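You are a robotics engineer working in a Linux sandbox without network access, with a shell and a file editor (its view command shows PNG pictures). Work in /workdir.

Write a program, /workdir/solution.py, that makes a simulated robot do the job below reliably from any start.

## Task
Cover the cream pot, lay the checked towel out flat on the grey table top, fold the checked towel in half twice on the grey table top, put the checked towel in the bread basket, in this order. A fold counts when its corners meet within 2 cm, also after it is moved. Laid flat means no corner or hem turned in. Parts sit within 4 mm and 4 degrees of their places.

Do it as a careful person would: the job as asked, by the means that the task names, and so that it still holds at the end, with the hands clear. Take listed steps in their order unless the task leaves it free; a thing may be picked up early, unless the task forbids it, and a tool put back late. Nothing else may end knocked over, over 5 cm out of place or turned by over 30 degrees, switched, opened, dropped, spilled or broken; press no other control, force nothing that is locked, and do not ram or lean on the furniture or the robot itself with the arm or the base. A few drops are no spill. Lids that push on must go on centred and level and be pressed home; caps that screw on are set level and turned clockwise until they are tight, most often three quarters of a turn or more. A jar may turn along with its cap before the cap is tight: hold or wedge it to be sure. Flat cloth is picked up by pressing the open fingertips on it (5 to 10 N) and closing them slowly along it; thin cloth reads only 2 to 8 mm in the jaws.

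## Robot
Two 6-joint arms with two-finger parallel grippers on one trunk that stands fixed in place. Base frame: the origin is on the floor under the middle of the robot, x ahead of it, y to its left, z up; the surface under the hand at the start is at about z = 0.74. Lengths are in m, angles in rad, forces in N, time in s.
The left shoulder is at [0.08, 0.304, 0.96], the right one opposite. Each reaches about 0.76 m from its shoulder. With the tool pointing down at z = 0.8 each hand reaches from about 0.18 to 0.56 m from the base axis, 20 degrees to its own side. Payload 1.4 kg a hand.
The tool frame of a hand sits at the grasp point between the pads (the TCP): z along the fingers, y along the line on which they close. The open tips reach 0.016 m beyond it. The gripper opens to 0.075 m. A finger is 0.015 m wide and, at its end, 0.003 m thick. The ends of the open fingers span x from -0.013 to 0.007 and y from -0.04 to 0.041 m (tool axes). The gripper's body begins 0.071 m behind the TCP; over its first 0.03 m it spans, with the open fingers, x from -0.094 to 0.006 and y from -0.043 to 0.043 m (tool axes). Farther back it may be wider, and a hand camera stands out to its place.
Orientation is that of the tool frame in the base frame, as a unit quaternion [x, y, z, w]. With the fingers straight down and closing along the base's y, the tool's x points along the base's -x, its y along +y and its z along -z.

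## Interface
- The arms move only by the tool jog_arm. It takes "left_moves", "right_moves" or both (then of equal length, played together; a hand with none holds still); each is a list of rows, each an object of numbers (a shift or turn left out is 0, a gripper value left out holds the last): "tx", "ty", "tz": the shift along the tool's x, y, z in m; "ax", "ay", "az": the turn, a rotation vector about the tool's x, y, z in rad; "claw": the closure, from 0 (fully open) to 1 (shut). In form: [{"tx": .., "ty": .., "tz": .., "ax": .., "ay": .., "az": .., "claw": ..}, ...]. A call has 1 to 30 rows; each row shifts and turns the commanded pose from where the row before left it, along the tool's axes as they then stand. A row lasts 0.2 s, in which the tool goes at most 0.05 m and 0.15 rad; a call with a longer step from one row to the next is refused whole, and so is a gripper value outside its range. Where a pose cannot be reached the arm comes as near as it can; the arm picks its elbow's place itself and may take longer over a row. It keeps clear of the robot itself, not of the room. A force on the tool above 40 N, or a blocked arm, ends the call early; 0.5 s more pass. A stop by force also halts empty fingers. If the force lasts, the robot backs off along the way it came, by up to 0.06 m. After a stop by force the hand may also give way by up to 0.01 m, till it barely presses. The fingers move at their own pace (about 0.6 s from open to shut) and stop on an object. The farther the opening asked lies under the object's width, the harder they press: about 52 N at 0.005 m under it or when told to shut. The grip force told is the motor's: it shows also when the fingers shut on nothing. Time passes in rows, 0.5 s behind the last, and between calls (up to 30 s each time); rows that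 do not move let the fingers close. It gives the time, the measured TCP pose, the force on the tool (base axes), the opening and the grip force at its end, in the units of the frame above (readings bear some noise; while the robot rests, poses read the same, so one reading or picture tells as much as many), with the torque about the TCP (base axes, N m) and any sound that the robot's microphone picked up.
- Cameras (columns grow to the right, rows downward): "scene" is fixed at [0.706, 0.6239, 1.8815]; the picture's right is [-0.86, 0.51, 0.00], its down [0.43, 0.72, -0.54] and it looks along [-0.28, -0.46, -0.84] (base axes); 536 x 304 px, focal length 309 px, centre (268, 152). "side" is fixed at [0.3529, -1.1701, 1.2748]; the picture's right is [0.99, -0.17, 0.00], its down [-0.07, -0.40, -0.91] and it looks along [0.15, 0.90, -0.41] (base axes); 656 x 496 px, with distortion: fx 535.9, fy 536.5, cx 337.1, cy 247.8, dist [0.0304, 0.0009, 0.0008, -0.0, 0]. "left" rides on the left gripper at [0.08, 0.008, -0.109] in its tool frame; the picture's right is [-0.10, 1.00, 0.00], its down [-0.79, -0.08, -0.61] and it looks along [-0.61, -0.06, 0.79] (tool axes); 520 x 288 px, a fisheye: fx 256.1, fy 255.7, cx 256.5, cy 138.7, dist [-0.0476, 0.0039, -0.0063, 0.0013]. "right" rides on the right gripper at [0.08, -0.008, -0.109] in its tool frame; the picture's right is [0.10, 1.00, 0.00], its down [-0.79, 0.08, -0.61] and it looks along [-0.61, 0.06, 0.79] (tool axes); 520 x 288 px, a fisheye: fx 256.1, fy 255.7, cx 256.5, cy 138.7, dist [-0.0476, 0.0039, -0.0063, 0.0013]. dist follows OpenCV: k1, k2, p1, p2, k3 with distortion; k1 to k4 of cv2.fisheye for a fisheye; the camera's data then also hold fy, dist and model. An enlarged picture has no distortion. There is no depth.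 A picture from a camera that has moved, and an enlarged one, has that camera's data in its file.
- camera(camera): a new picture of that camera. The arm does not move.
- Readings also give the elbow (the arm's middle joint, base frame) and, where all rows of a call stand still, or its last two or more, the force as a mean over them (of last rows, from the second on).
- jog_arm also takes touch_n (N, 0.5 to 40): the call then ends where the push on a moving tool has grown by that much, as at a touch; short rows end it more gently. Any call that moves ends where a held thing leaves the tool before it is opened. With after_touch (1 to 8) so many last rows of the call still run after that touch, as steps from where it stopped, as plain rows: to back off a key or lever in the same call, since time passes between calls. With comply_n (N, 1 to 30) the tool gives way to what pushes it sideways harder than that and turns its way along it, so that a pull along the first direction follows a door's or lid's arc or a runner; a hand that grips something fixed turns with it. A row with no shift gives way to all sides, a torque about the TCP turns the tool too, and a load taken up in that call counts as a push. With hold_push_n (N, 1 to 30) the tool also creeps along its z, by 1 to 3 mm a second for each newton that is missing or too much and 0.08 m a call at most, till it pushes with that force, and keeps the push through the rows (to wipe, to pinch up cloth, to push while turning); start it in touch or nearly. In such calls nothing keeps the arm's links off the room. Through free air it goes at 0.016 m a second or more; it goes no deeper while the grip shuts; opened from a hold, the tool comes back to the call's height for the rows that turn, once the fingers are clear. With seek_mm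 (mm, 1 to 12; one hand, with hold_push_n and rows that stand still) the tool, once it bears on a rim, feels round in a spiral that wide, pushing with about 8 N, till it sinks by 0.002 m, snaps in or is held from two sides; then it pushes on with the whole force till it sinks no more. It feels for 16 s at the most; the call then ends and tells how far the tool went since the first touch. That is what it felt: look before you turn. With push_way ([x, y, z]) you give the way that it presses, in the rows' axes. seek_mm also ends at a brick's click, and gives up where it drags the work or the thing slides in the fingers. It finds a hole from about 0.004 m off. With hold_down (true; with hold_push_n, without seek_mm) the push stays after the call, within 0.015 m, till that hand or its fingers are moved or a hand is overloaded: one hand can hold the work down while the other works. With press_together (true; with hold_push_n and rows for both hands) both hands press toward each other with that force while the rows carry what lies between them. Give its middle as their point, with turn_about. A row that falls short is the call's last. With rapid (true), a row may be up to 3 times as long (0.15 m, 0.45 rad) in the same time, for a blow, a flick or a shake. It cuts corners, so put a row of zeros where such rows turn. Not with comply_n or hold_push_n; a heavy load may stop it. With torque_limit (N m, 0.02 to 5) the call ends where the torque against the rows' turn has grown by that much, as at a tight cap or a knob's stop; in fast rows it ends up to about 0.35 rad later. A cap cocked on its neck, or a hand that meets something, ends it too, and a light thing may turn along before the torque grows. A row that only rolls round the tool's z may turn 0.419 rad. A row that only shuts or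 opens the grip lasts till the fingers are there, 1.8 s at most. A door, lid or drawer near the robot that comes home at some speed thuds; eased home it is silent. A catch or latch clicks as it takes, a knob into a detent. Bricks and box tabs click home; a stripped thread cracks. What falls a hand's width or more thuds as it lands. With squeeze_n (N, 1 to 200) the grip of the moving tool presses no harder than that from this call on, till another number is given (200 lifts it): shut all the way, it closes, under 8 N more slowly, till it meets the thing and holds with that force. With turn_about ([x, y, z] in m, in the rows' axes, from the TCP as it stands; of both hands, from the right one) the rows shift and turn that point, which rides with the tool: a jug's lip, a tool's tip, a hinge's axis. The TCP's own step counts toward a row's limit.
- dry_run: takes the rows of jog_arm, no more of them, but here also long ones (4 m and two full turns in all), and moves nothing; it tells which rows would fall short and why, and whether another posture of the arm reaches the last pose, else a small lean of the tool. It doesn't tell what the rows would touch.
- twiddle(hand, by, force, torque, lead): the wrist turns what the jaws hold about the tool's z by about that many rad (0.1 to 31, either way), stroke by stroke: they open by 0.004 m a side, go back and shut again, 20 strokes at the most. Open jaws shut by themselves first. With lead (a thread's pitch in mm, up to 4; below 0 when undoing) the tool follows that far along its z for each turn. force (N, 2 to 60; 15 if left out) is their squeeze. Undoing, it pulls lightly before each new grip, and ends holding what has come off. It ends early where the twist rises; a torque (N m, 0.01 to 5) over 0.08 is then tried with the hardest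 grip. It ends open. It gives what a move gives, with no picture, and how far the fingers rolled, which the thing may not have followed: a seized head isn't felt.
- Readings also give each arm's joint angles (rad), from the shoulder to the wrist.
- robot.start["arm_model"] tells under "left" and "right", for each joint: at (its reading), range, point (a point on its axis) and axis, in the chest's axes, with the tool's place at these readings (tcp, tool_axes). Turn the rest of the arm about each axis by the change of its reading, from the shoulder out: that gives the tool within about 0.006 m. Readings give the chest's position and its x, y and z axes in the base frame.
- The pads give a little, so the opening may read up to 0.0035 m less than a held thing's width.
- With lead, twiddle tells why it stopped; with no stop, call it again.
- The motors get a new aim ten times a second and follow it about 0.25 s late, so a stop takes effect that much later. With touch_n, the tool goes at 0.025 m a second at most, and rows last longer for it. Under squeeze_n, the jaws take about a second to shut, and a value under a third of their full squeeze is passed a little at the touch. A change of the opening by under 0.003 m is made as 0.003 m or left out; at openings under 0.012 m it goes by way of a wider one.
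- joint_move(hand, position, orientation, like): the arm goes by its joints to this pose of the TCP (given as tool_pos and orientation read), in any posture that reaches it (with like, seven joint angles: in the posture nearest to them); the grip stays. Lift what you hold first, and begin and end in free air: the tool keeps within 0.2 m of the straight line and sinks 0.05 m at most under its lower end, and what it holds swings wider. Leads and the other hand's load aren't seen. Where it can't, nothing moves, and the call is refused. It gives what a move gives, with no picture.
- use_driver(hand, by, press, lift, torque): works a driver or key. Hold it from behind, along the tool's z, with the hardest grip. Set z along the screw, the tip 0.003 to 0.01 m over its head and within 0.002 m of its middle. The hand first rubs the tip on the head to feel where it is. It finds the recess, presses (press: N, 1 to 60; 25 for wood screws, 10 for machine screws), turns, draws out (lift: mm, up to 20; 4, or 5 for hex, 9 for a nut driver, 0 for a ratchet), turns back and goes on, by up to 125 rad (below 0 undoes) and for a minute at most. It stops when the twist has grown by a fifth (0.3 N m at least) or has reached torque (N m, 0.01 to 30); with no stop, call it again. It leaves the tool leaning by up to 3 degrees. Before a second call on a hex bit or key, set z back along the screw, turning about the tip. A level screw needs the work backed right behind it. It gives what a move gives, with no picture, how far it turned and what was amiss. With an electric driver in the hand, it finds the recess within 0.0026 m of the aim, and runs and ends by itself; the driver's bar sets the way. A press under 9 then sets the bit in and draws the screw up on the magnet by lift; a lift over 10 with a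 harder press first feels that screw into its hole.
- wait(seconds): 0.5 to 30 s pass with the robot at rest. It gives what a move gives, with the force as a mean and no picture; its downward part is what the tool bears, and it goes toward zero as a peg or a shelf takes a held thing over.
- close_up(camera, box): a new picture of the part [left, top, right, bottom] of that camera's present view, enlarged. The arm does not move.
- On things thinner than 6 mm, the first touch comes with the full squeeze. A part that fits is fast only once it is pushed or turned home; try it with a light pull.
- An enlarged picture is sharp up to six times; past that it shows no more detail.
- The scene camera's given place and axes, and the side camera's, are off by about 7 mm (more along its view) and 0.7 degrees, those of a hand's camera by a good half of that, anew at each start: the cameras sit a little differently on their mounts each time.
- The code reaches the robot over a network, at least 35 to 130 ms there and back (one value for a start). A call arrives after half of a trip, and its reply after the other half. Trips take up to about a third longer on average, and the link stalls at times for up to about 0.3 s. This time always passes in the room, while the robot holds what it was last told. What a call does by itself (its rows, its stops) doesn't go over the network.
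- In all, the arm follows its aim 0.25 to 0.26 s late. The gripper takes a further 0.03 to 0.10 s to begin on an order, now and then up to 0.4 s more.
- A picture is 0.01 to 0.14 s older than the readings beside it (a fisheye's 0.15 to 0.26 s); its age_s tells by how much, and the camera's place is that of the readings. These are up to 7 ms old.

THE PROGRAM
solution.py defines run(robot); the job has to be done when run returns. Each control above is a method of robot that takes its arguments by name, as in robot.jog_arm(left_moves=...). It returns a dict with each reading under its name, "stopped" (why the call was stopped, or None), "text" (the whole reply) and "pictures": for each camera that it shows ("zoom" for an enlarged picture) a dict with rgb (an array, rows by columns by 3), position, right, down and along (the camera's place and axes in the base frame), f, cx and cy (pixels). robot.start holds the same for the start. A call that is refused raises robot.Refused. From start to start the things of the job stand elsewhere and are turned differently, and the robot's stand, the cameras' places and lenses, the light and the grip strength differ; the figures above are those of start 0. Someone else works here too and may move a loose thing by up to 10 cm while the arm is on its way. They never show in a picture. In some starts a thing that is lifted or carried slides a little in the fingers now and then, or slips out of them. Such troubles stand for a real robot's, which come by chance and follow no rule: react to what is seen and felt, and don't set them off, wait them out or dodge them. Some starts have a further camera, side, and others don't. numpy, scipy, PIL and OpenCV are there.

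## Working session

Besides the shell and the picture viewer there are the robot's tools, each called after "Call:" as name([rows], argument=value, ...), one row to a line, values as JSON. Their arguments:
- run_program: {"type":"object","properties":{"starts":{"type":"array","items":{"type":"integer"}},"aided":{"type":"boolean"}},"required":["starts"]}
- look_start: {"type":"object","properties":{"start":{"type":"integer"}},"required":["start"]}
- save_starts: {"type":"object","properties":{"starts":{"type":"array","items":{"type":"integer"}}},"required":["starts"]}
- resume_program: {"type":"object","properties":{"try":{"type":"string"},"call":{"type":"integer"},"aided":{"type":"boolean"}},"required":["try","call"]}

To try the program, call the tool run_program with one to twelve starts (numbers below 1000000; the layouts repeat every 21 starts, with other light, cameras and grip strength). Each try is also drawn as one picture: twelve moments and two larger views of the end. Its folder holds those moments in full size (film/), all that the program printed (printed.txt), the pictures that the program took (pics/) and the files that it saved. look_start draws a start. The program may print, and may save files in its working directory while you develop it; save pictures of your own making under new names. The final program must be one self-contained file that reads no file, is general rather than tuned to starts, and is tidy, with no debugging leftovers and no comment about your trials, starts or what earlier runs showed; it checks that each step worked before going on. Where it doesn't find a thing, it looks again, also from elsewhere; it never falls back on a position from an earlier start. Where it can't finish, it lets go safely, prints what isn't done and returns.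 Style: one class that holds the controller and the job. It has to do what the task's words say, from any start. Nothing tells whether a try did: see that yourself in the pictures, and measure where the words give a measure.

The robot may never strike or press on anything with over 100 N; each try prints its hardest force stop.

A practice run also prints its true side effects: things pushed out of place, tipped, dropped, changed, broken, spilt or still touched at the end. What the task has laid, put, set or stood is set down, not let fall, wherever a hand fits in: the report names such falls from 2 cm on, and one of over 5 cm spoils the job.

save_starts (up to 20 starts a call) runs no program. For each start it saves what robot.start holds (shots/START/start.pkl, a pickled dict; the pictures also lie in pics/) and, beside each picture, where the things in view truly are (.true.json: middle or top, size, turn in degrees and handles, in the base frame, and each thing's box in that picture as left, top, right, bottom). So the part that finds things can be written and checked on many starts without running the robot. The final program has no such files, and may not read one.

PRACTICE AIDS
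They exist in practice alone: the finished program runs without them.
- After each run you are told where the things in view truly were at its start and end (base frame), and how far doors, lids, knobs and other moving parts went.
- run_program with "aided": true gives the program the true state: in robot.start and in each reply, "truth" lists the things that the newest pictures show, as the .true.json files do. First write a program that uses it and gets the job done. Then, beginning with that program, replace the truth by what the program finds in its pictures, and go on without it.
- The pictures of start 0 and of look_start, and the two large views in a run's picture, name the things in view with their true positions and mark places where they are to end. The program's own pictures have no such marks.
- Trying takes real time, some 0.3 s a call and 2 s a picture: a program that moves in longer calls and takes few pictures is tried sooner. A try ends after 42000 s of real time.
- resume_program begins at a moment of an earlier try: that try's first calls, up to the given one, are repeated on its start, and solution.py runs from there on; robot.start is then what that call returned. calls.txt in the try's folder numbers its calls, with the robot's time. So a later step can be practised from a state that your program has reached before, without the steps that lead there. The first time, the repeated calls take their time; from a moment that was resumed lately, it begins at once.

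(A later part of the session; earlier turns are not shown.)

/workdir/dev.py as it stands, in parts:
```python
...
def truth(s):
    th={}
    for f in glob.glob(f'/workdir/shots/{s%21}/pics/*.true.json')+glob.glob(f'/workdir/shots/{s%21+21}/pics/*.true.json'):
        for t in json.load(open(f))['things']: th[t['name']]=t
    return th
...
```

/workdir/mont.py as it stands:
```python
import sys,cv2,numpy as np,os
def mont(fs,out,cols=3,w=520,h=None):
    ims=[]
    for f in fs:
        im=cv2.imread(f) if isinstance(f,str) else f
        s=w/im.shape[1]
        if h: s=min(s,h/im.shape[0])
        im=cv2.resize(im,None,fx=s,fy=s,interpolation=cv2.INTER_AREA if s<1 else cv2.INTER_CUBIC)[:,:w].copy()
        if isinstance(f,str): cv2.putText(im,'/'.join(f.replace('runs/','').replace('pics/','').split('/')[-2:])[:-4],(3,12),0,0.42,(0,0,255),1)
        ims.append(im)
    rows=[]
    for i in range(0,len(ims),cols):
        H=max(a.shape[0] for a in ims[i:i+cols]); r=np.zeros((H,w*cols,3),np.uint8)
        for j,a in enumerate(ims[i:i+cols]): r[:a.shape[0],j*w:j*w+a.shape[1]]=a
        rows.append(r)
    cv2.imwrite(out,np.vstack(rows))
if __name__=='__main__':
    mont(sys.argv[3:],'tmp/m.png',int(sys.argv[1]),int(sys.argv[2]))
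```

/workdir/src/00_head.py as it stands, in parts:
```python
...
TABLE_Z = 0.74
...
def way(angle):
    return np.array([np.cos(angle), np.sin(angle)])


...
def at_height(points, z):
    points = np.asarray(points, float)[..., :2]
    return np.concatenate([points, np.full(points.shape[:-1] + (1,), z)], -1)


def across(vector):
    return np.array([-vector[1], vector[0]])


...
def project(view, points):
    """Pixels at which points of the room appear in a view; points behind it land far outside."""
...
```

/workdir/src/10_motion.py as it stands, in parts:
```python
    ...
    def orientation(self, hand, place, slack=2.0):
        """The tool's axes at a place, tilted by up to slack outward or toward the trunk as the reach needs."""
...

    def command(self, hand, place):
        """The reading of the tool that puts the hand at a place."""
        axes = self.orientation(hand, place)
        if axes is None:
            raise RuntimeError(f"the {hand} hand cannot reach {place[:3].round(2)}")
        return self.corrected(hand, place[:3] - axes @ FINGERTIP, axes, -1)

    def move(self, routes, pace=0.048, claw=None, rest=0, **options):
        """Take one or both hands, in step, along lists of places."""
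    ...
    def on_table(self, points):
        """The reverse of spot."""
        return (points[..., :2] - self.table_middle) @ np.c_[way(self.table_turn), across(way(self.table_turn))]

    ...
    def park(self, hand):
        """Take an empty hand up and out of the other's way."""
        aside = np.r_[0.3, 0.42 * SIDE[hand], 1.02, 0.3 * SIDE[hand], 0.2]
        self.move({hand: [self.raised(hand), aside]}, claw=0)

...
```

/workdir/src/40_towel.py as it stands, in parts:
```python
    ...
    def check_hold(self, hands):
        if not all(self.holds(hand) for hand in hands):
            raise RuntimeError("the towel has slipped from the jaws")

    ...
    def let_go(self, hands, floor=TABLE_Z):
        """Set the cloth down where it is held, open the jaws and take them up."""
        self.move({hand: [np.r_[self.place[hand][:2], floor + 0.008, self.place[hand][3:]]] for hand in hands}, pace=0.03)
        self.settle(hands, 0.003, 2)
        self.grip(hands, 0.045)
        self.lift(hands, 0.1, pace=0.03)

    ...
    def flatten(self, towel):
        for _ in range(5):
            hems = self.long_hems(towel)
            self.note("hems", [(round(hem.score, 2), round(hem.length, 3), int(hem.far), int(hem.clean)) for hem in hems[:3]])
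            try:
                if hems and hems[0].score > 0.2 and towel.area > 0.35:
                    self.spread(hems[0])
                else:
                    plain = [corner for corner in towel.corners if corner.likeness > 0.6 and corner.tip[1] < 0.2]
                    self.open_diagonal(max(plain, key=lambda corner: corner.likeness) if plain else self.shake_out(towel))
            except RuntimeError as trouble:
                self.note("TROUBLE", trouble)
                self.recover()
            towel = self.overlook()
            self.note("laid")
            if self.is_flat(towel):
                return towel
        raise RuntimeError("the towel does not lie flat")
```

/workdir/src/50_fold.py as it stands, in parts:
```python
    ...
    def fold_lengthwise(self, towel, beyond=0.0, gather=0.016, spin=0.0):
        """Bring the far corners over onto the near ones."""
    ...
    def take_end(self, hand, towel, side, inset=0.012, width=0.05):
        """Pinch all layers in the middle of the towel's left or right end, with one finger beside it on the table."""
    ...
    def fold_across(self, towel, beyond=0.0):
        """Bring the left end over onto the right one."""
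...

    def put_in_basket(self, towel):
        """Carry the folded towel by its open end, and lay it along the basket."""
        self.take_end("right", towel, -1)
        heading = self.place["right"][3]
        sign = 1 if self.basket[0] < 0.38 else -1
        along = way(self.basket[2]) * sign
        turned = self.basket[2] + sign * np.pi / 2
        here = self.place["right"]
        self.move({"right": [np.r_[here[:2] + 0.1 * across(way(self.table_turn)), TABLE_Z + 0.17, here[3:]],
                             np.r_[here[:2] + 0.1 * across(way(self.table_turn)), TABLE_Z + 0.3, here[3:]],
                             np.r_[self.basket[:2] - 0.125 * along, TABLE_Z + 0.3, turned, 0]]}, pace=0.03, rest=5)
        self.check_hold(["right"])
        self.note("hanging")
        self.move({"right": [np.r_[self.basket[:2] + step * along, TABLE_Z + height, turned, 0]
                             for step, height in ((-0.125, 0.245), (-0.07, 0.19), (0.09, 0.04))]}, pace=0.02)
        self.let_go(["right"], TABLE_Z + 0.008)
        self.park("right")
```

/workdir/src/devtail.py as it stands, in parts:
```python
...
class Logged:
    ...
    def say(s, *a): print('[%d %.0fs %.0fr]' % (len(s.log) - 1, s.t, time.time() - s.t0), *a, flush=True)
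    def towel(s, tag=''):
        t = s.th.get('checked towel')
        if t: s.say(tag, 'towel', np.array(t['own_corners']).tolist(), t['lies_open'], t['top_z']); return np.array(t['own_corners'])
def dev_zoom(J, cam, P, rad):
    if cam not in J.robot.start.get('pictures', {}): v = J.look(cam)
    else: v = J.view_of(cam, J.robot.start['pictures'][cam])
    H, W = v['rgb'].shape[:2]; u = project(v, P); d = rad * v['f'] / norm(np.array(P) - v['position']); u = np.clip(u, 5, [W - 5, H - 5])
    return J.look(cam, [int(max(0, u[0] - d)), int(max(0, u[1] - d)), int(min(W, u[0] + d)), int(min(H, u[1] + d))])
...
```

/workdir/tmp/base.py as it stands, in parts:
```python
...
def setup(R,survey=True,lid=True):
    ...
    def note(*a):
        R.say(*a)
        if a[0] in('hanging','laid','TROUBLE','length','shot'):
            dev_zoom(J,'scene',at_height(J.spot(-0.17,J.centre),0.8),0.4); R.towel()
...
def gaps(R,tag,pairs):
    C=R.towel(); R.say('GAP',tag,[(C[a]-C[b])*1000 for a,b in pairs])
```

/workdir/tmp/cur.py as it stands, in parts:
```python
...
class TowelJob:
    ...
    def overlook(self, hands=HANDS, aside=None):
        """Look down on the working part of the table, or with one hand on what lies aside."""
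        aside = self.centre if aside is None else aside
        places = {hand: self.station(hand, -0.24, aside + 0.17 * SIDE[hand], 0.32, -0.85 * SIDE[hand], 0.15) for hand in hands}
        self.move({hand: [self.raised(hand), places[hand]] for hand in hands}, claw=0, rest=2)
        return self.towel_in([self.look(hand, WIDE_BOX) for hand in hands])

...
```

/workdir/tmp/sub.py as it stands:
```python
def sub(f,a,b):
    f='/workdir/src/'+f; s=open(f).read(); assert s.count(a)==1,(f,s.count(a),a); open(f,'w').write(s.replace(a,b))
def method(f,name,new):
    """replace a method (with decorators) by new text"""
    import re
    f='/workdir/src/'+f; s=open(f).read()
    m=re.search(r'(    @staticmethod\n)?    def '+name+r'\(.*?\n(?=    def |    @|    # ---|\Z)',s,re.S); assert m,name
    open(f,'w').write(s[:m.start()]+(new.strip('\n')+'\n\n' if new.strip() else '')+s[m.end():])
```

```bash
cd /workdir && cat src/devtail.py tmp/base.py tmp/e2.py tmp/k2.py dev.py build.sh tmp/sub.py; nproc; free -g
```

```text
# ======== development harness
import pickle, sys, time, traceback
np.set_printoptions(precision=3, suppress=True, linewidth=200)
class Logged:
    def __init__(s, robot):
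        s._r = robot; s.start = robot.start; s.Refused = robot.Refused; s.log = [('start', {}, robot.start)]; s.th = {}; s.t0 = time.time(); s.t = 0
        s.note(robot.start)
    def note(s, r):
        for t in r.get('truth', []): s.th[t['name']] = t
        s.t = r.get('time_s', s.t)
    def __getattr__(s, n):
        def f(**k):
            r = getattr(s._r, n)(**k); s.log.append((n, k, r)); s.note(r)
            odd = [q + ': ' + str(v)[:150] for q, v in r.items() if 'reach' in q or q == 'stopped' and v or 'sound' in q or 'heard' in q]
            if odd: s.say('!!', *odd)
            return r
        return f
    def say(s, *a): print('[%d %.0fs %.0fr]' % (len(s.log) - 1, s.t, time.time() - s.t0), *a, flush=True)
    def towel(s, tag=''):
        t = s.th.get('checked towel')
        if t: s.say(tag, 'towel', np.array(t['own_corners']).tolist(), t['lies_open'], t['top_z']); return np.array(t['own_corners'])
def dev_zoom(J, cam, P, rad):
    if cam not in J.robot.start.get('pictures', {}): v = J.look(cam)
    else: v = J.view_of(cam, J.robot.start['pictures'][cam])
    H, W = v['rgb'].shape[:2]; u = project(v, P); d = rad * v['f'] / norm(np.array(P) - v['position']); u = np.clip(u, 5, [W - 5, H - 5])
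    return J.look(cam, [int(max(0, u[0] - d)), int(max(0, u[1] - d)), int(min(W, u[0] + d)), int(min(H, u[1] + d))])
def run(robot):
    out = sys.stdout; sys.stdout = open('out.txt', 'w'); R = Logged(robot)
    try: experiment(R)
    except Exception: traceback.print_exc(file=sys.stdout); print(traceback.format_exc()[-80:], file=out)
    finally: R.say('end'); sys.stdout.close(); sys.stdout = out; pickle.dump(R.log, open('log.pkl', 'wb'))
def aided_lid(J):
    R=J.robot; th=R.th; h='left'
    def at(p,dz,lean=None):
        hd=bearing(np.array(p[:2])-SHOULDER[h][:2]); P=np.r_[p[:2],p[2]+dz,hd,0]
        if lean is None:
            a=J.orientation(h,P+[0,0,0.03,0,0]); lean=np.arccos(-a[2,2])
        P[4]=lean; return P
    lid=np.array(th['sour cream lid']['centre']); pot=np.array(th['sour cream pot']['centre'])
    lean=max(at(lid,0)[4],at(pot,0.07)[4],0.25)
    def zoom(P):
        v=J.look(h); u=project(v,P); d=70*0.2/norm(P-v['position']); u=np.clip(u,d,[520-d,288-d]); return J.look(h,[int(u[0]-d),int(u[1]-d),int(u[0]+d),int(u[1]+d)])
    for p in (pot,lid):
        for back,side,up in ((0.07,0.07,0.14),(0.07,-0.07,0.14),(0.07,0,0.09)):
            P=at(p,up,lean*0.6); P[:2]-=back*way(P[3])+side*across(way(P[3])); J.move({h:[P]},rest=2,claw=0); zoom(p)
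    lid=np.array(th['sour cream lid']['centre'])
    P=at(lid,0.012,lean); z=J.orientation(h,P)[:,2]; P[:3]+=z*0.007
    J.move({h:[P-np.r_[z*0.035,0,0]]},claw=0.3); J.settle([h]); zoom(lid); J.move({h:[P]},pace=0.015); J.settle([h],0.0015)
    J.grip([h],0,squeeze_n=25); R.say('lid grip',J.opening(h),J.fingertips(h)-P[:3])
    J.lift([h],0.10,pace=0.03,rest=2); J.look(h,[170,90,340,230]); R.say(th['sour cream lid'],J.fingertips(h))
    off=J.fingertips(h)-np.array(th['sour cream lid']['centre']); hd0=J.place[h][3]; pot=np.array(th['sour cream pot']['centre'])
    Q=at(np.r_[pot[:2],0.803+0.012],0.03,lean); Q[:3]+=turn(UP*(Q[3]-hd0))@off
    J.move({h:[Q]},pace=0.03); J.settle([h],0.001); J.look(h,[150,40,360,230]); R.say(th['sour cream lid'],pot)
    J.lower(h,-0.018*UP); J.settle([h],0.001); J.look(h,[150,40,360,230]); R.say(th['sour cream lid'],J.state['left_force'])
    J.lower(h,-0.018*UP); J.look(h,[150,40,360,230]); R.say(th['sour cream lid'],J.state['left_force'])
    J.grip([h],0.05,squeeze_n=200); J.move({h:[J.place[h]-np.r_[z*0.04,0,0],at(pot,0.14,lean*0.6)-np.r_[0.07*way(Q[3]),0,0,0]]},rest=2,claw=0); zoom(pot); R.say('lid end',th['sour cream lid'],pot)
def setup(R,survey=True,lid=True):
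    J=TowelJob(R); th=R.th
    def note(*a):
        R.say(*a)
        if a[0] in('hanging','laid','TROUBLE','length','shot'):
            dev_zoom(J,'scene',at_height(J.spot(-0.17,J.centre),0.8),0.4); R.towel()
    J.note=note
    if survey: J.survey()
    T=th['grey table top']; J.table_middle=np.array(T['top'][:2]); J.table_turn=np.radians(T['yaw']+90)
    if lid:
        J.park('right')
        try: aided_lid(J)
        except RuntimeError as e: R.say('LID',e); J.grip(['left'],0.07,squeeze_n=200); J.park('left')
    J.pot=np.array(th['sour cream pot']['centre'])
    B=th['basket']; a=np.radians(B['yaw']+90)-J.table_turn; J.basket_edge=J.on_table(np.array(B['top']))[1]+abs(np.sin(a))*0.15+np.cos(a)*0.1175
    J.basket=np.r_[B['top'][:2],np.radians(B['yaw']+90)]; J.centre=np.clip(-T['top'][1],0.26,0.345)
    return J
def gaps(R,tag,pairs):
    C=R.towel(); R.say('GAP',tag,[(C[a]-C[b])*1000 for a,b in pairs])
def experiment(R):
    J=setup(R,lid=R.th['sour cream lid']['tilt']==0); c=J.on_table(np.array(R.th['checked towel']['centre']))
    J.park('right'); towel=J.overlook(['left'],c[1]-0.05)
    towel=J.flatten(towel); R.say('FLAT')
    J.fold_lengthwise(towel); towel=J.overlook(); J.note('shot'); gaps(R,1,((0,3),(1,2)))
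    J.fold_across(towel); towel=J.overlook(); J.note('shot'); gaps(R,2,((0,3),(1,2),(0,1),(2,3)))
    J.put_in_basket(towel); dev_zoom(J,'scene',at_height(J.basket,0.75),0.22); gaps(R,3,((0,3),(1,2),(0,1),(2,3)))
"""kinematic walk-through of the stations with a fake robot"""
import sys; sys.path.insert(0,'.')
from dev import *
L=log('009_start6'); N=types.SimpleNamespace
for s in range(21):
    if s==3: continue
    J=job(L[0][2]); th=truth(s); T=th['grey table top']; B=th['basket']; J.table_middle=np.array(T['top'][:2]); J.pot=np.r_[J.spot(.05,.305),.775]
    J.basket=np.r_[B['top'][:2],np.radians(B['yaw']+90)]; a=J.basket[2]; J.basket_edge=J.on_table(J.basket)[1]+abs(np.sin(a))*0.15+np.cos(a)*0.1175; J.centre=np.clip(-T['top'][1],0.26,0.345)
    J.follow=lambda *a,**k:None; J.settle=lambda *a,**k:None; J.holds=lambda h:True; J.note=lambda *a:None; J.look=lambda *a:None
    C=lambda x,y,a:N(tip=J.spot(x,y),inward=S.way(a),likeness=1)
    def rectangle(x0,x1,y0,y1):
        T_=J.on_table(S.GRID); m=(T_[...,0]>x0)&(T_[...,0]<x1)&(T_[...,1]>y0)&(T_[...,1]<y1)
        return N(mask=m,points=S.GRID[m],corners=[C(x1,y1,-2.36),C(x1,y0,2.36),C(x0,y1,-.78),C(x0,y0,.78)])
    c=J.centre; flat=rectangle(-.338,-.008,c-.235,c+.235); x0=max(-.338,.21-T['top'][0]); bad=[]
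    def t(name,seen,f):
        J.towel_in=lambda v:seen; J.place={h:np.r_[0.3,.42*S.SIDE[h],1.02,0,.2] for h in S.HANDS}
        try: f()
        except RuntimeError as e: bad.append(f'{name}: {e}')
    heap=rectangle(-.24,-.06,.35,.53); t('shake',heap,lambda:J.shake_out(heap)); t('look',flat,lambda:J.overlook())
    tail=N(corners=[C(-.19,.1-T['top'][1],-1.57)]); t('diag',tail,lambda:J.open_diagonal(tail.corners[0]))
    near=rectangle(max(-.338,.19-T['top'][0]),-.008,c-.235,c+.235)
    for far in (0,1):
        for clean in (0,1): t(f'spread{far}{clean}',near,lambda:J.spread(N(far=far,clean=clean,corners=dict(zip(S.HANDS,near.corners[2-2*far:])))))
    t('fold1',flat,lambda:J.fold_lengthwise(flat)); t('fold2',flat,lambda:J.fold_across(rectangle(x0,x0+.17,c-.235,c+.235))); t('basket',flat,lambda:J.put_in_basket(rectangle(x0,x0+.17,c-.235,c)))
    print(s,T['top'][:2],bad)
"""offline helpers"""
import glob,pickle,json,sys,os,types,numpy as np,cv2
from mont import mont
np.set_printoptions(precision=4,suppress=True,linewidth=200)
def source(): return ''.join(open(f).read() for f in sorted(glob.glob('/workdir/src/[0-9]*.py')))
S=types.ModuleType('S'); open('/workdir/tmp/cur.py','w').write(source()); exec(compile(source(),'/workdir/tmp/cur.py','exec'),S.__dict__)
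def log(run): return pickle.load(open(f'/workdir/runs/{run}/log.pkl','rb'))
def job(start): return S.TowelJob(types.SimpleNamespace(start=start,Refused=ValueError))
def truth(s):
    th={}
    for f in glob.glob(f'/workdir/shots/{s%21}/pics/*.true.json')+glob.glob(f'/workdir/shots/{s%21+21}/pics/*.true.json'):
        for t in json.load(open(f))['things']: th[t['name']]=t
    return th
def rect(c,size,yaw,z):
    a=np.radians(yaw); R=np.array([[np.cos(a),-np.sin(a)],[np.sin(a),np.cos(a)]])
    C=np.array([[-1,-1],[1,-1],[1,1],[-1,1],[-1,-1]])*np.array(size[:2])/2@R.T+c[:2]
    P=np.vstack([np.linspace(C[i],C[i+1],40) for i in range(4)]); return np.c_[P,np.full(len(P),z)]
def draw(v,pts=(),k=1,col=(0,0,255),r=1,im=None):
    if im is None: im=cv2.resize(v['rgb'][...,::-1],None,fx=k,fy=k,interpolation=cv2.INTER_CUBIC).copy()
    for P in pts:
        for u in S.project(v,np.reshape(P,(-1,3))):
            if abs(u).max()<1e4: cv2.circle(im,(int((u[0]+.5)*k),int((u[1]+.5)*k)),r,col,-1)
    return im
def outlines(th):
    a=np.linspace(0,6.3,40); c=th['sour cream pot']['centre']; T=th['grey table top']; B=th['basket']; Sb=th['serving board']
    return np.c_[c[0]+.037*np.cos(a),c[1]+.037*np.sin(a),a*0+.803],rect(T['top'],T['size'],T['yaw'],.74),rect(B['top'],[.235,.305],B['yaw']+90,.785),rect(Sb['centre'],Sb['size'],Sb['yaw'],.748)
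def replay(run):
    """job with calibration and all views {call: view}"""
    L=log(run); J=job(L[0][2]); V={}
    for i,(n,k,r) in enumerate(L):
        if 'left_tool_pos' in r: J.state=r
        if n in('camera','close_up'): V[i]=J.view_of(k['camera'],r['pictures'].get('zoom') or r['pictures'][k['camera']])
    f=f'/workdir/runs/{run}/cal.pkl'
    if os.path.exists(f): J.joint_error,J.base_error,J.mount=pickle.load(open(f,'rb'))
    else:
        J.calibrate([v for v in V.values() if v['camera'] in S.HANDS and v.get('model')=='fisheye'][:12]); pickle.dump((J.joint_error,J.base_error,J.mount),open(f,'wb'))
    for v in V.values():
        if v['camera'] in S.HANDS: J.locate(v)
    return J,V,L
def heat(x,lo,hi): return cv2.applyColorMap(np.clip((np.nan_to_num(x,nan=lo)-lo)/(hi-lo)*255,0,255).astype(np.uint8),cv2.COLORMAP_JET)
def show_towel(t,k=2,pts=(),box=None,dots=()):
    im=np.clip(np.exp(t.colours)*140,0,255).astype(np.uint8)[...,::-1]*t.seen[...,None]
    c=t.points.mean(0); lo,hi=(np.array([c[0]-.23,c[1]-.33]),np.array([c[0]+.23,c[1]+.33])) if box is None else map(np.array,box)
    i0=np.maximum(((lo-S.GRID[0,0])/S.CELL).astype(int),0); i1=((hi-S.GRID[0,0])/S.CELL).astype(int)
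    cut=lambda a:cv2.resize(a[i0[0]:i1[0],i0[1]:i1[1]],None,fx=k,fy=k,interpolation=cv2.INTER_LINEAR)
    im=cut(im.astype(np.uint8)).copy(); m=cut(t.mask.astype(np.uint8)*255)>127; im[m^S.ndimage.binary_erosion(m)]=(0,255,255)
    px=lambda p:tuple((((np.array(p[:2])-S.GRID[0,0])/S.CELL-i0+.5)*k).astype(int)[::-1].tolist())
    for c in t.corners: cv2.circle(im,px(c.tip),4,(0,0,255),1); cv2.line(im,px(c.tip),px(c.tip+c.inward*.025),(0,0,255),2)
    for p in pts: cv2.drawMarker(im,px(p),(0,255,0),cv2.MARKER_TILTED_CROSS,9,2)
    for p in dots: cv2.circle(im,px(p),4,(255,0,255),-1)
    return im[::-1,::-1].copy()
def scene_job(run):
    J,V,L=replay(run); th={}
    for n,k,r in L:
        for t in r.get('truth',[]): th.setdefault(t['name'],t)
    T=th['grey table top']; J.table_middle=np.array(T['top'][:2]); J.table_turn=np.radians(T['yaw']+90)
    if 'sour cream pot' in th: J.pot=np.array(th['sour cream pot']['centre'])
    return J,V,L
def corners_at(L,i):
    for n,k,r in L[i::-1]:
        for t in r.get('truth',[]):
            if t['name']=='checked towel': return np.array(t['own_corners'])
    return []
def towel_at(J,V,L,i,**k):
    """map from the hand views that end at or just before call i"""
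    j=max(q for q in V if q<=i and V[q]['camera'] in S.HANDS); vs=[V[j]]+([V[j-1]] if j-1 in V and V[j-1]['camera'] in S.HANDS else [])
    t=J.towel_in(vs); return t,corners_at(L,j)
def label(im,s): cv2.putText(im,s,(3,14),0,0.5,(0,255,0),1); return im
#!/bin/bash
cd /workdir; cat src/[0-9]*.py src/devtail.py "$@" > solution.py; python3 -m py_compile solution.py; date
def sub(f,a,b):
    f='/workdir/src/'+f; s=open(f).read(); assert s.count(a)==1,(f,s.count(a),a); open(f,'w').write(s.replace(a,b))
def method(f,name,new):
    """replace a method (with decorators) by new text"""
    import re
    f='/workdir/src/'+f; s=open(f).read()
    m=re.search(r'(    @staticmethod\n)?    def '+name+r'\(.*?\n(?=    def |    @|    # ---|\Z)',s,re.S); assert m,name
    open(f,'w').write(s[:m.start()]+(new.strip('\n')+'\n\n' if new.strip() else '')+s[m.end():])
2
               total        used        free      shared  buff/cache   available
Mem:               3           0           3           0           0           3
Swap:              0           0           0
```

View /workdir/start0/pics/000_scene.png

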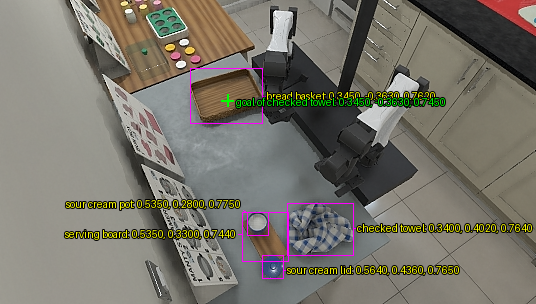

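```bash
cd /workdir && export OMP_NUM_THREADS=1 && python3 -c "
from dev import *
th=truth(0)
for k,v in th.items(): print(v)
" && python3 tmp/k2.py; cat tmp/p4.py tmp/p5.py; ls runs; ls runs/009_start6 | head -20
```

```text
{'name': 'sour cream lid', 'centre': [0.564, 0.436, 0.765], 'size': [0.074, 0.074, 0.038], 'yaw': 175.0, 'tilt': 13, 'foot_top_z': [0.737, 0.792]}
{'name': 'checked towel', 'centre': [0.34, 0.402, 0.764], 'corners': [[0.261, 0.333, 0.741], [0.42, 0.313, 0.755], [0.455, 0.452, 0.77], [0.264, 0.504, 0.761]], 'top_z': 0.813, 'own_corners': [[0.261, 0.333, 0.741], [0.258, 0.469, 0.741], [0.307, 0.421, 0.779], [0.361, 0.315, 0.741]], 'lies_open': 0.23, 'box': [278, -10, 428, 140]}
{'name': 'grey table top', 'top': [0.485, -0.025, 0.74], 'size': [1.19, 0.69], 'yaw': -90.0}
{'name': 'basket', 'top': [0.345, -0.363, 0.745], 'size': [0.225, 0.295], 'yaw': -99.0}
{'name': 'sour cream pot', 'centre': [0.535, 0.28, 0.775], 'size': [0.074, 0.074, 0.055], 'yaw': -90.0, 'tilt': 0, 'foot_top_z': [0.748, 0.803], 'box': [248, 150, 291, 195]}
{'name': 'serving board', 'centre': [0.535, 0.33, 0.744], 'size': [0.19, 0.094, 0.008], 'yaw': -90.0, 'tilt': 0, 'foot_top_z': [0.74, 0.748], 'box': [244, 139, 328, 175]}
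{'name': 'bread basket', 'centre': [0.345, -0.363, 0.762], 'size': [0.235, 0.305, 0.045], 'yaw': -99.0, 'tilt': 0, 'foot_top_z': [0.74, 0.785], 'box': [-15, 48, 55, 173]}
0 [0.485, -0.025] ['fold1: the right hand cannot reach [0.16 0.03 0.82]']
1 [0.585, -0.225] []
2 [0.635, -0.175] []
4 [0.535, -0.375] []
5 [0.585, -0.225] []
6 [0.585, -0.125] []
7 [0.585, -0.225] []
8 [0.535, -0.375] []
9 [0.585, -0.125] []
10 [0.585, -0.125] []
11 [0.585, -0.225] []
12 [0.535, -0.075] ['basket: the right hand cannot reach [ 0.25 -0.45  1.04]']
13 [0.535, -0.175] []
14 [0.585, -0.025] []
15 [0.485, -0.125] ['basket: the right hand cannot reach [ 0.2  -0.32  1.04]']
16 [0.585, -0.025] []
17 [0.585, -0.225] []
18 [0.485, -0.125] ['basket: the right hand cannot reach [ 0.22 -0.49  1.04]']
19 [0.535, -0.175] ['basket: the right hand cannot reach [ 0.26 -0.48  1.04]']
20 [0.585, -0.125] []
import sys; sys.path.insert(0,'.')
from dev import *
ims=[]; cols=int(sys.argv[2])
for a in sys.argv[3:]:
    s,ii=a.split(':'); J,V,L=scene_job(f'{sys.argv[1]}_start{s}')
    for i in ii.split(','):
        try:
            t,C=towel_at(J,V,L,int(i)); ims.append(label(show_towel(t,pts=C),f'{s}:{i} a={t.area:.2f}'))
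        except RuntimeError as e: print(s,i,e)
mont(ims,'tmp/m.png',cols,1560//cols)
import sys; sys.path.insert(0,'.')
from dev import *
ims=[]; cols=int(sys.argv[2])
for a in sys.argv[3:]:
    s,ii=a.split(':'); J,V,L=scene_job(f'{sys.argv[1]}_start{s}')
    for i in map(int,ii.split(',')):
        n,k,r=L[i]; h='left' if 'left_moves' in k else 'right'
        j=max(q for q in V if q<i and V[q]['camera']==h); t=J.towel_in([V[j]]); C=corners_at(L,j)
        J.state=L[i-1][2]; F=J.fingertips(h); y=J.pose(h)[1][:,1]*J.opening(h)/2; lean=np.arccos(-J.pose(h)[1][2,2]); dz=y[2]*2
        J.state=r; F2=J.fingertips(h)
        im=show_towel(t,k=4,pts=C,box=(F[:2]-.08,F[:2]+.08),dots=[F+y,F-y,F2])
        ims.append(label(im,f'{s}:{i} w{J.opening(h)*1e3:.1f} l{lean:.2f} z{(F[2]-.74)*1e3:.0f} dz{dz*1e3:.0f}'))
mont(ims,'tmp/m.png',cols,1560//cols)
003_start0
004_start0
005_start0
005_start12
005_start16
006_start0
006_start1
006_start10
006_start2
006_start4
006_start6
007_start0
007_start1
007_start12
007_start13
007_start6
007_start7
007_start8
007_start9
008_start0
009_start0
009_start1
009_start12
009_start15
009_start16
009_start2
009_start4
009_start6
cal.pkl
calls.txt
film
film.png
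log.pkl
out.txt
pics
printed.txt
solution.py
```

```bash
cd /workdir && export OMP_NUM_THREADS=1 && python3 - <<'E'
import sys; sys.path.insert(0,'tmp')
from sub import *
method('50_fold.py','put_in_basket','''
    def put_in_basket(self, towel):
        """Carry the folded towel by its open end, and lay it along the basket."""
        self.take_end("right", towel, -1)
        courses = [[np.r_[self.basket[:2] + step * way(heading), TABLE_Z + height, self.basket[2] - np.pi / 2, 0]
                    for step, height in ((-0.125, 0.3), (-0.125, 0.245), (-0.07, 0.19), (0.09, 0.04), (0.09, 0.01))]
                   for heading in (self.basket[2], self.basket[2] + np.pi)]
        course = min(courses, key=lambda course: max(self.tilt_needed("right", place) for place in course))
        here = self.place["right"]
        self.move({"right": [np.r_[here[:2] + 0.1 * across(way(self.table_turn)), TABLE_Z + 0.17, here[3:]],
                             np.r_[here[:2] + 0.1 * across(way(self.table_turn)), TABLE_Z + 0.3, here[3:]],
                             course[0]]}, pace=0.03, rest=5)
        self.check_hold(["right"])
        self.note("hanging")
        self.move({"right": course[1:-1]}, pace=0.02)
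        self.let_go(["right"], TABLE_Z + 0.008)
        self.park("right")
''')
sub('10_motion.py','    def command(self','''    def tilt_needed(self, hand, place):
        axes = self.orientation(hand, place)
        return np.inf if axes is None else np.arccos(np.clip(-axes[2, 2], -1, 1))

    def command(self''')
E
cat > tmp/e2.py <<'E'
def experiment(R):
    tilted=R.th['sour cream lid']['tilt']!=0
    J=setup(R,lid=not tilted); c=J.on_table(np.array(R.th['checked towel']['centre']))
    if tilted:
        old=J.hidden; lid=np.array(R.th['sour cream lid']['centre'])
        def hidden(view):
            m=old(view); ring=lid[:2]+0.042*way(np.linspace(0,6.3,16)).T; px=project(view,np.vstack([at_height(ring,0.74),at_height(ring,0.785)]))
            if abs(px).max()<2000: cv2.fillConvexPoly(m,cv2.convexHull(px.astype(np.int32)),1)
            return m
        J.hidden=hidden
    J.park('right'); towel=J.overlook(['left'],c[1]-0.05)
    try: towel=J.flatten(towel); R.say('FLAT')
    except RuntimeError as e:
        R.say('NOT FLAT',e); towel=J.overlook()
        if towel.area<0.85: return
    J.fold_lengthwise(towel); towel=J.overlook(); J.note('shot'); gaps(R,1,((0,3),(1,2)))
    J.fold_across(towel); towel=J.overlook(); J.note('shot'); gaps(R,2,((0,3),(1,2),(0,1),(2,3)))
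    J.put_in_basket(towel); dev_zoom(J,'scene',at_height(J.basket,0.75),0.22); gaps(R,3,((0,3),(1,2),(0,1),(2,3)))
E
sed -i 's/for _ in range(5):\n            hems/X/' src/40_towel.py
python3 - <<'E'
import sys; sys.path.insert(0,'/workdir/tmp')
from sub import *
sub('40_towel.py','for _ in range(5):','for _ in range(4):')
E
python3 tmp/k2.py | grep -v '\[\]$'; ./build.sh tmp/base.py tmp/e2.py; python3 -c "
from dev import *
print([(s,truth(s)['sour cream lid']['tilt']) for s in range(21)])"
```

```text
0 [0.485, -0.025] ['fold1: the right hand cannot reach [0.16 0.03 0.82]']
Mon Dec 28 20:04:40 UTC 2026
[(0, 13), (1, 0), (2, 10), (3, 0), (4, 11), (5, 0), (6, 0), (7, 0), (8, 14), (9, 12), (10, 0), (11, 0), (12, 0), (13, 0), (14, 13), (15, 13), (16, 15), (17, 12), (18, 13), (19, 12), (20, 0)]
```

Call:
run_program(starts=[0,1,2,4,6,7,8,10,12,13,15,16], aided=true)

```text
start 0: the program ran to its end; ended at 306 s after 177 calls; force stops 0; side effects: none; picture: runs/010_start0/film.png
truly, at the start (base frame, m): sour cream lid middle [0.564, 0.436, 0.765], turned 175.0 degrees; checked towel middle [0.34, 0.402, 0.764], its own corners [[0.261, 0.333, 0.741], [0.258, 0.469, 0.741], [0.307, 0.421, 0.779], [0.361, 0.315, 0.741]], 23% lying open; grey table top top [0.485, -0.025, 0.74], turned -90.0 degrees; basket top [0.345, -0.363, 0.745], turned -99.0 degrees; sour cream pot middle [0.535, 0.28, 0.775], turned -90.0 degrees; serving board middle [0.535, 0.33, 0.744], turned -90.0 degrees; bread basket middle [0.345, -0.363, 0.762], turned -99.0 degrees
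truly, at the end (base frame, m): sour cream lid middle [0.564, 0.436, 0.765], turned 175.0 degrees; checked towel middle [0.252, 0.153, 0.749], its own corners [[0.216, 0.394, 0.742], [0.357, 0.115, 0.771], [0.375, -0.068, 0.743], [0.337, 0.243, 0.742]], 40% lying open; grey table top top [0.485, -0.025, 0.74], turned -90.0 degrees; basket top [0.345, -0.37, 0.745], turned -99.0 degrees; sour cream pot middle [0.535, 0.28, 0.775], turned -90.0 degrees

start 1: the program ran to its end; ended at 377 s after 253 calls; force stops 0; side effects: none; picture: runs/010_start1/film.png
truly, at the start (base frame, m): sour cream lid middle [0.595, 0.196, 0.767], turned -108.0 degrees; checked towel middle [0.429, 0.197, 0.764], its own corners [[0.343, 0.136, 0.75], [0.361, 0.273, 0.742], [0.41, 0.223, 0.783], [0.452, 0.095, 0.771]], 20% lying open; grey table top top [0.585, -0.225, 0.74], turned -90.0 degrees; basket top [0.451, -0.518, 0.745], turned -104.0 degrees; sour cream pot middle [0.634, 0.08, 0.775], turned -90.0 degrees; serving board middle [0.635, 0.13, 0.744], turned -90.0 degrees
truly, at the end (base frame, m): sour cream lid middle [0.634, 0.079, 0.814], turned -119.0 degrees; checked towel middle [0.301, -0.1, 0.75], its own corners [[0.24, -0.217, 0.741], [0.356, -0.146, 0.742], [0.263, -0.199, 0.741], [0.297, -0.17, 0.752]], 22% lying open; grey table top top [0.585, -0.225, 0.74], turned -90.0 degrees; basket top [0.451, -0.518, 0.745], turned -104.0 degrees; bread basket middle [0.451, -0.518, 0.762], turned -104.0 degrees
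not catch the towel's end")
RuntimeError: the jaws do not catch the towel's end

start 2: the program ran to its end; ended at 263 s after 149 calls; force stops 1, the hardest at 40 N; side effects: br towel on the floor; picture: runs/010_start2/film.png
truly, at the start (base frame, m): sour cream lid middle [0.734, 0.29, 0.764], turned -97.0 degrees; checked towel middle [0.494, 0.298, 0.765], its own corners [[0.417, 0.232, 0.741], [0.419, 0.377, 0.742], [0.475, 0.317, 0.791], [0.504, 0.199, 0.75]], 19% lying open; grey table top top [0.635, -0.175, 0.74], turned -90.0 degrees; basket top [0.483, -0.496, 0.745], turned -96.0 degrees; sour cream pot middle [0.685, 0.13, 0.775], turned -90.0 degrees; serving board middle [0.685, 0.18, 0.744], turned -90.0 degrees
truly, at the end (base frame, m): sour cream lid middle [0.734, 0.29, 0.764], turned -97.0 degrees; checked towel middle [0.272, 0.084, 0.022], its own corners [[0.115, 0.104, 0.08], [0.378, 0.274, 0.001], [0.28, 0.137, 0.001], [0.325, -0.1, 0.001]], 31% lying open; grey table top top [0.635, -0.175, 0.74], turned -90.0 degrees; basket top [0.483, -0.496, 0.745], turned -96.0 degrees; sour cream pot middle [0.685, 0.13, 0.775], turned -90.0 degrees; serving board middle [0.685, 0.18, 0.744], turned -90.0 degrees
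RuntimeError("the towel is not in view")
RuntimeError: the towel is not in view

start 4: the program ran to its end; ended at 285 s after 168 calls; force stops 0; side effects: none; picture: runs/010_start4/film.png
truly, at the start (base frame, m): sour cream lid middle [0.647, 0.035, 0.764], turned -70.0 degrees; checked towel middle [0.376, 0.101, 0.765], its own corners [[0.293, 0.037, 0.741], [0.307, 0.173, 0.741], [0.348, 0.123, 0.782], [0.389, -0.002, 0.744]], 19% lying open; grey table top top [0.535, -0.375, 0.74], turned -90.0 degrees; basket top [0.401, -0.687, 0.745], turned -73.0 degrees; sour cream pot middle [0.585, -0.07, 0.775], turned -90.0 degrees; serving board middle [0.585, -0.02, 0.744], turned -90.0 degrees
truly, at the end (base frame, m): sour cream lid middle [0.647, 0.035, 0.764], turned -70.0 degrees; checked towel middle [0.288, -0.068, 0.745], its own corners [[0.275, -0.354, 0.741], [0.459, 0.068, 0.744], [0.251, 0.216, 0.741], [0.255, -0.154, 0.753]], 73% lying open; grey table top top [0.535, -0.375, 0.74], turned -90.0 degrees; basket top [0.401, -0.687, 0.745], turned -73.0 degrees; sour cream pot middle [0.585, -0.07, 0.775], turned -90.0 degrees

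start 6: the program ran to its end; ended at 372 s after 243 calls; force stops 0; side effects: none; picture: runs/010_start6/film.png
truly, at the start (base frame, m): sour cream lid middle [0.656, 0.304, 0.767], turned -143.0 degrees; checked towel middle [0.411, 0.262, 0.763], its own corners [[0.313, 0.238, 0.741], [0.366, 0.377, 0.742], [0.41, 0.296, 0.783], [0.383, 0.166, 0.757]], 21% lying open; grey table top top [0.585, -0.125, 0.74], turned -90.0 degrees; basket top [0.441, -0.395, 0.745], turned -68.0 degrees; sour cream pot middle [0.635, 0.18, 0.775], turned -90.0 degrees; serving board middle [0.635, 0.23, 0.744], turned -90.0 degrees; bread basket middle [0.441, -0.395, 0.762], turned -68.0 degrees
truly, at the end (base frame, m): sour cream lid middle [0.633, 0.181, 0.814], turned -156.0 degrees; checked towel middle [0.309, 0.167, 0.744], its own corners [[0.236, 0.401, 0.741], [0.266, -0.074, 0.741], [0.275, -0.064, 0.771], [0.266, 0.396, 0.757]], 45% lying open; grey table top top [0.585, -0.125, 0.74], turned -90.0 degrees; basket top [0.441, -0.395, 0.745], turned -68.0 degrees; bread basket middle [0.441, -0.395, 0.762], turned -68.0 degrees; serving board middle [0.635, 0.23, 0.744], turned -90.0 degrees; sour cream pot middle [0.635, 0.18, 0.775], turned -90.0 degrees
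truly, parts that move: pink bun box left inner wall turns from 90 (shut) to 0 (open) degrees: 0 at the start, 0 to 0 on the way, 0 at the end
not catch the towel's end")
RuntimeError: the jaws do not catch the towel's end

start 7: the program ran to its end; ended at 425 s after 255 calls; force stops 0; side effects: none; picture: runs/010_start7/film.png
truly, at the start (base frame, m): sour cream lid middle [0.681, 0.192, 0.767], turned -133.0 degrees; checked towel middle [0.442, 0.176, 0.763], its own corners [[0.347, 0.139, 0.741], [0.395, 0.268, 0.741], [0.433, 0.195, 0.793], [0.418, 0.067, 0.768]], 21% lying open; grey table top top [0.585, -0.225, 0.74], turned -90.0 degrees; basket top [0.45, -0.525, 0.745], turned -87.0 degrees; sour cream pot middle [0.635, 0.08, 0.775], turned -90.0 degrees
truly, at the end (base frame, m): sour cream lid middle [0.636, 0.081, 0.814], turned -144.0 degrees; checked towel middle [0.288, -0.143, 0.736], its own corners [[0.233, -0.132, 0.726], [0.439, 0.036, 0.741], [0.282, -0.155, 0.748], [0.199, -0.191, 0.595]], 34% lying open; grey table top top [0.585, -0.225, 0.74], turned -90.0 degrees; basket top [0.45, -0.525, 0.745], turned -87.0 degrees; sour cream pot middle [0.635, 0.08, 0.775], turned -90.0 degrees; serving board middle [0.635, 0.13, 0.744], turned -90.0 degrees

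start 8: the program ran to its end; ended at 251 s after 153 calls; force stops 0; side effects: none; picture: runs/010_start8/film.png
truly, at the start (base frame, m): sour cream lid middle [0.641, 0.042, 0.765], turned 24.0 degrees; checked towel middle [0.365, 0.053, 0.764], its own corners [[0.256, 0.026, 0.741], [0.322, 0.152, 0.741], [0.36, 0.067, 0.792], [0.345, -0.033, 0.759]], 21% lying open; grey table top top [0.535, -0.375, 0.74], turned -90.0 degrees; basket top [0.395, -0.688, 0.745], turned -96.0 degrees; sour cream pot middle [0.585, -0.07, 0.775], turned -90.0 degrees; serving board middle [0.585, -0.02, 0.744], turned -90.0 degrees
truly, at the end (base frame, m): sour cream lid middle [0.641, 0.042, 0.765], turned 24.0 degrees; checked towel middle [0.327, -0.04, 0.745], its own corners [[0.415, 0.189, 0.741], [0.423, -0.273, 0.741], [0.206, -0.256, 0.746], [0.222, 0.177, 0.752]], 67% lying open; grey table top top [0.535, -0.375, 0.74], turned -90.0 degrees; basket top [0.395, -0.688, 0.745], turned -96.0 degrees; sour cream pot middle [0.585, -0.07, 0.775], turned -90.0 degrees

start 10: the program ran to its end; ended at 427 s after 275 calls; force stops 0; side effects: none; picture: runs/010_start10/film.png
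truly, at the start (base frame, m): sour cream lid middle [0.6, 0.283, 0.767], turned 45.0 degrees; checked towel middle [0.43, 0.27, 0.761], its own corners [[0.332, 0.233, 0.741], [0.371, 0.376, 0.749], [0.411, 0.306, 0.776], [0.431, 0.162, 0.774]], 22% lying open; grey table top top [0.585, -0.125, 0.74], turned -90.0 degrees; basket top [0.445, -0.453, 0.745], turned -67.0 degrees; sour cream pot middle [0.635, 0.18, 0.775], turned -90.0 degrees; serving board middle [0.635, 0.23, 0.744], turned -90.0 degrees
truly, at the end (base frame, m): sour cream lid middle [0.635, 0.179, 0.814], turned 34.0 degrees; checked towel middle [0.452, -0.464, 0.756], its own corners [[0.468, -0.354, 0.746], [0.392, -0.484, 0.775], [0.427, -0.446, 0.76], [0.524, -0.449, 0.748]], 23% lying open; grey table top top [0.585, -0.125, 0.74], turned -90.0 degrees; basket top [0.445, -0.453, 0.745], turned -67.0 degrees; bread basket middle [0.445, -0.453, 0.762], turned -67.0 degrees

start 12: the program ran to its end; ended at 188 s after 135 calls; force stops 1, the hardest at 40 N; side effects: none; picture: runs/010_start12/film.png
truly, at the start (base frame, m): sour cream lid middle [0.605, 0.341, 0.767], turned -136.0 degrees; checked towel middle [0.402, 0.345, 0.763], its own corners [[0.329, 0.272, 0.741], [0.31, 0.407, 0.745], [0.363, 0.37, 0.787], [0.438, 0.247, 0.776]], 21% lying open; grey table top top [0.535, -0.075, 0.74], turned -90.0 degrees; basket top [0.373, -0.435, 0.745], turned -82.0 degrees; sour cream pot middle [0.585, 0.23, 0.775], turned -90.0 degrees; serving board middle [0.585, 0.28, 0.744], turned -90.0 degrees
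truly, at the end (base frame, m): sour cream lid middle [0.573, 0.33, 0.767], turned -141.0 degrees; checked towel middle [0.395, -0.118, 0.757], its own corners [[0.297, -0.082, 0.741], [0.369, -0.141, 0.772], [0.36, 0.031, 0.741], [0.404, -0.104, 0.741]], 23% lying open; grey table top top [0.535, -0.075, 0.74], turned -90.0 degrees; basket top [0.373, -0.435, 0.745], turned -82.0 degrees; sour cream pot middle [0.584, 0.23, 0.775], turned -90.0 degrees

start 13: the program ran to its end; ended at 386 s after 245 calls; force stops 0; side effects: none; picture: runs/010_start13/film.png
truly, at the start (base frame, m): sour cream lid middle [0.579, 0.261, 0.767], turned -54.0 degrees; checked towel middle [0.373, 0.228, 0.761], its own corners [[0.3, 0.151, 0.741], [0.269, 0.294, 0.749], [0.339, 0.243, 0.779], [0.424, 0.129, 0.771]], 23% lying open; grey table top top [0.535, -0.175, 0.74], turned -90.0 degrees; basket top [0.391, -0.447, 0.745], turned -96.0 degrees; sour cream pot middle [0.585, 0.13, 0.775], turned -90.0 degrees; serving board middle [0.585, 0.18, 0.744], turned -90.0 degrees
truly, at the end (base frame, m): sour cream lid middle [0.584, 0.129, 0.814], turned -67.0 degrees; checked towel middle [0.255, 0.059, 0.742], its own corners [[0.179, -0.201, 0.677], [0.354, 0.133, 0.741], [0.22, 0.318, 0.746], [0.34, -0.03, 0.741]], 49% lying open; grey table top top [0.535, -0.175, 0.74], turned -90.0 degrees; basket top [0.391, -0.447, 0.745], turned -96.0 degrees; sour cream pot middle [0.585, 0.13, 0.775], turned -90.0 degrees

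start 15: the program ran to its end; ended at 153 s after 87 calls; force stops 0; side effects: none; picture: runs/010_start15/film.png
truly, at the start (base frame, m): sour cream lid middle [0.497, 0.336, 0.765], turned 163.0 degrees; checked towel middle [0.305, 0.372, 0.763], its own corners [[0.214, 0.316, 0.741], [0.216, 0.463, 0.753], [0.29, 0.398, 0.779], [0.321, 0.267, 0.778]], 21% lying open; grey table top top [0.485, -0.125, 0.74], turned -90.0 degrees; basket top [0.304, -0.402, 0.745], turned -90.0 degrees; sour cream pot middle [0.535, 0.18, 0.775], turned -90.0 degrees; serving board middle [0.535, 0.23, 0.744], turned -90.0 degrees
truly, at the end (base frame, m): sour cream lid middle [0.497, 0.336, 0.765], turned 163.0 degrees; checked towel middle [0.251, 0.045, 0.75], its own corners [[0.254, 0.329, 0.741], [0.288, -0.026, 0.753], [0.213, -0.154, 0.761], [0.355, 0.12, 0.741]], 37% lying open; grey table top top [0.485, -0.125, 0.74], turned -90.0 degrees; basket top [0.304, -0.402, 0.745], turned -90.0 degrees; bread basket middle [0.304, -0.402, 0.762], turned -90.0 degrees; serving board middle [0.535, 0.23, 0.744], turned -90.0 degrees; sour cream pot middle [0.535, 0.18, 0.775], turned -90.0 degrees
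e[:3].round(2)}")
RuntimeError: the right hand cannot reach [ 0.21 -0.18  0.87]

start 16: the program ran to its end; ended at 201 s after 127 calls; force stops 0; side effects: none; picture: runs/010_start16/film.png
truly, at the start (base frame, m): sour cream lid middle [0.645, 0.432, 0.765], turned -166.0 degrees; checked towel middle [0.445, 0.362, 0.764], its own corners [[0.348, 0.319, 0.741], [0.383, 0.454, 0.741], [0.459, 0.396, 0.792], [0.467, 0.262, 0.772]], 21% lying open; grey table top top [0.585, -0.025, 0.74], turned -90.0 degrees; basket top [0.44, -0.322, 0.745], turned -110.0 degrees; sour cream pot middle [0.635, 0.28, 0.775], turned -90.0 degrees; serving board middle [0.635, 0.33, 0.744], turned -90.0 degrees
truly, at the end (base frame, m): sour cream lid middle [0.645, 0.432, 0.765], turned -166.0 degrees; checked towel middle [0.397, 0.048, 0.754], its own corners [[0.374, -0.141, 0.741], [0.432, 0.108, 0.743], [0.454, 0.173, 0.741], [0.436, -0.002, 0.741]], 25% lying open; grey table top top [0.585, -0.025, 0.74], turned -90.0 degrees; basket top [0.44, -0.322, 0.745], turned -110.0 degrees; sour cream pot middle [0.635, 0.28, 0.775], turned -90.0 degrees; serving board middle [0.635, 0.33, 0.744], turned -90.0 degrees
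```

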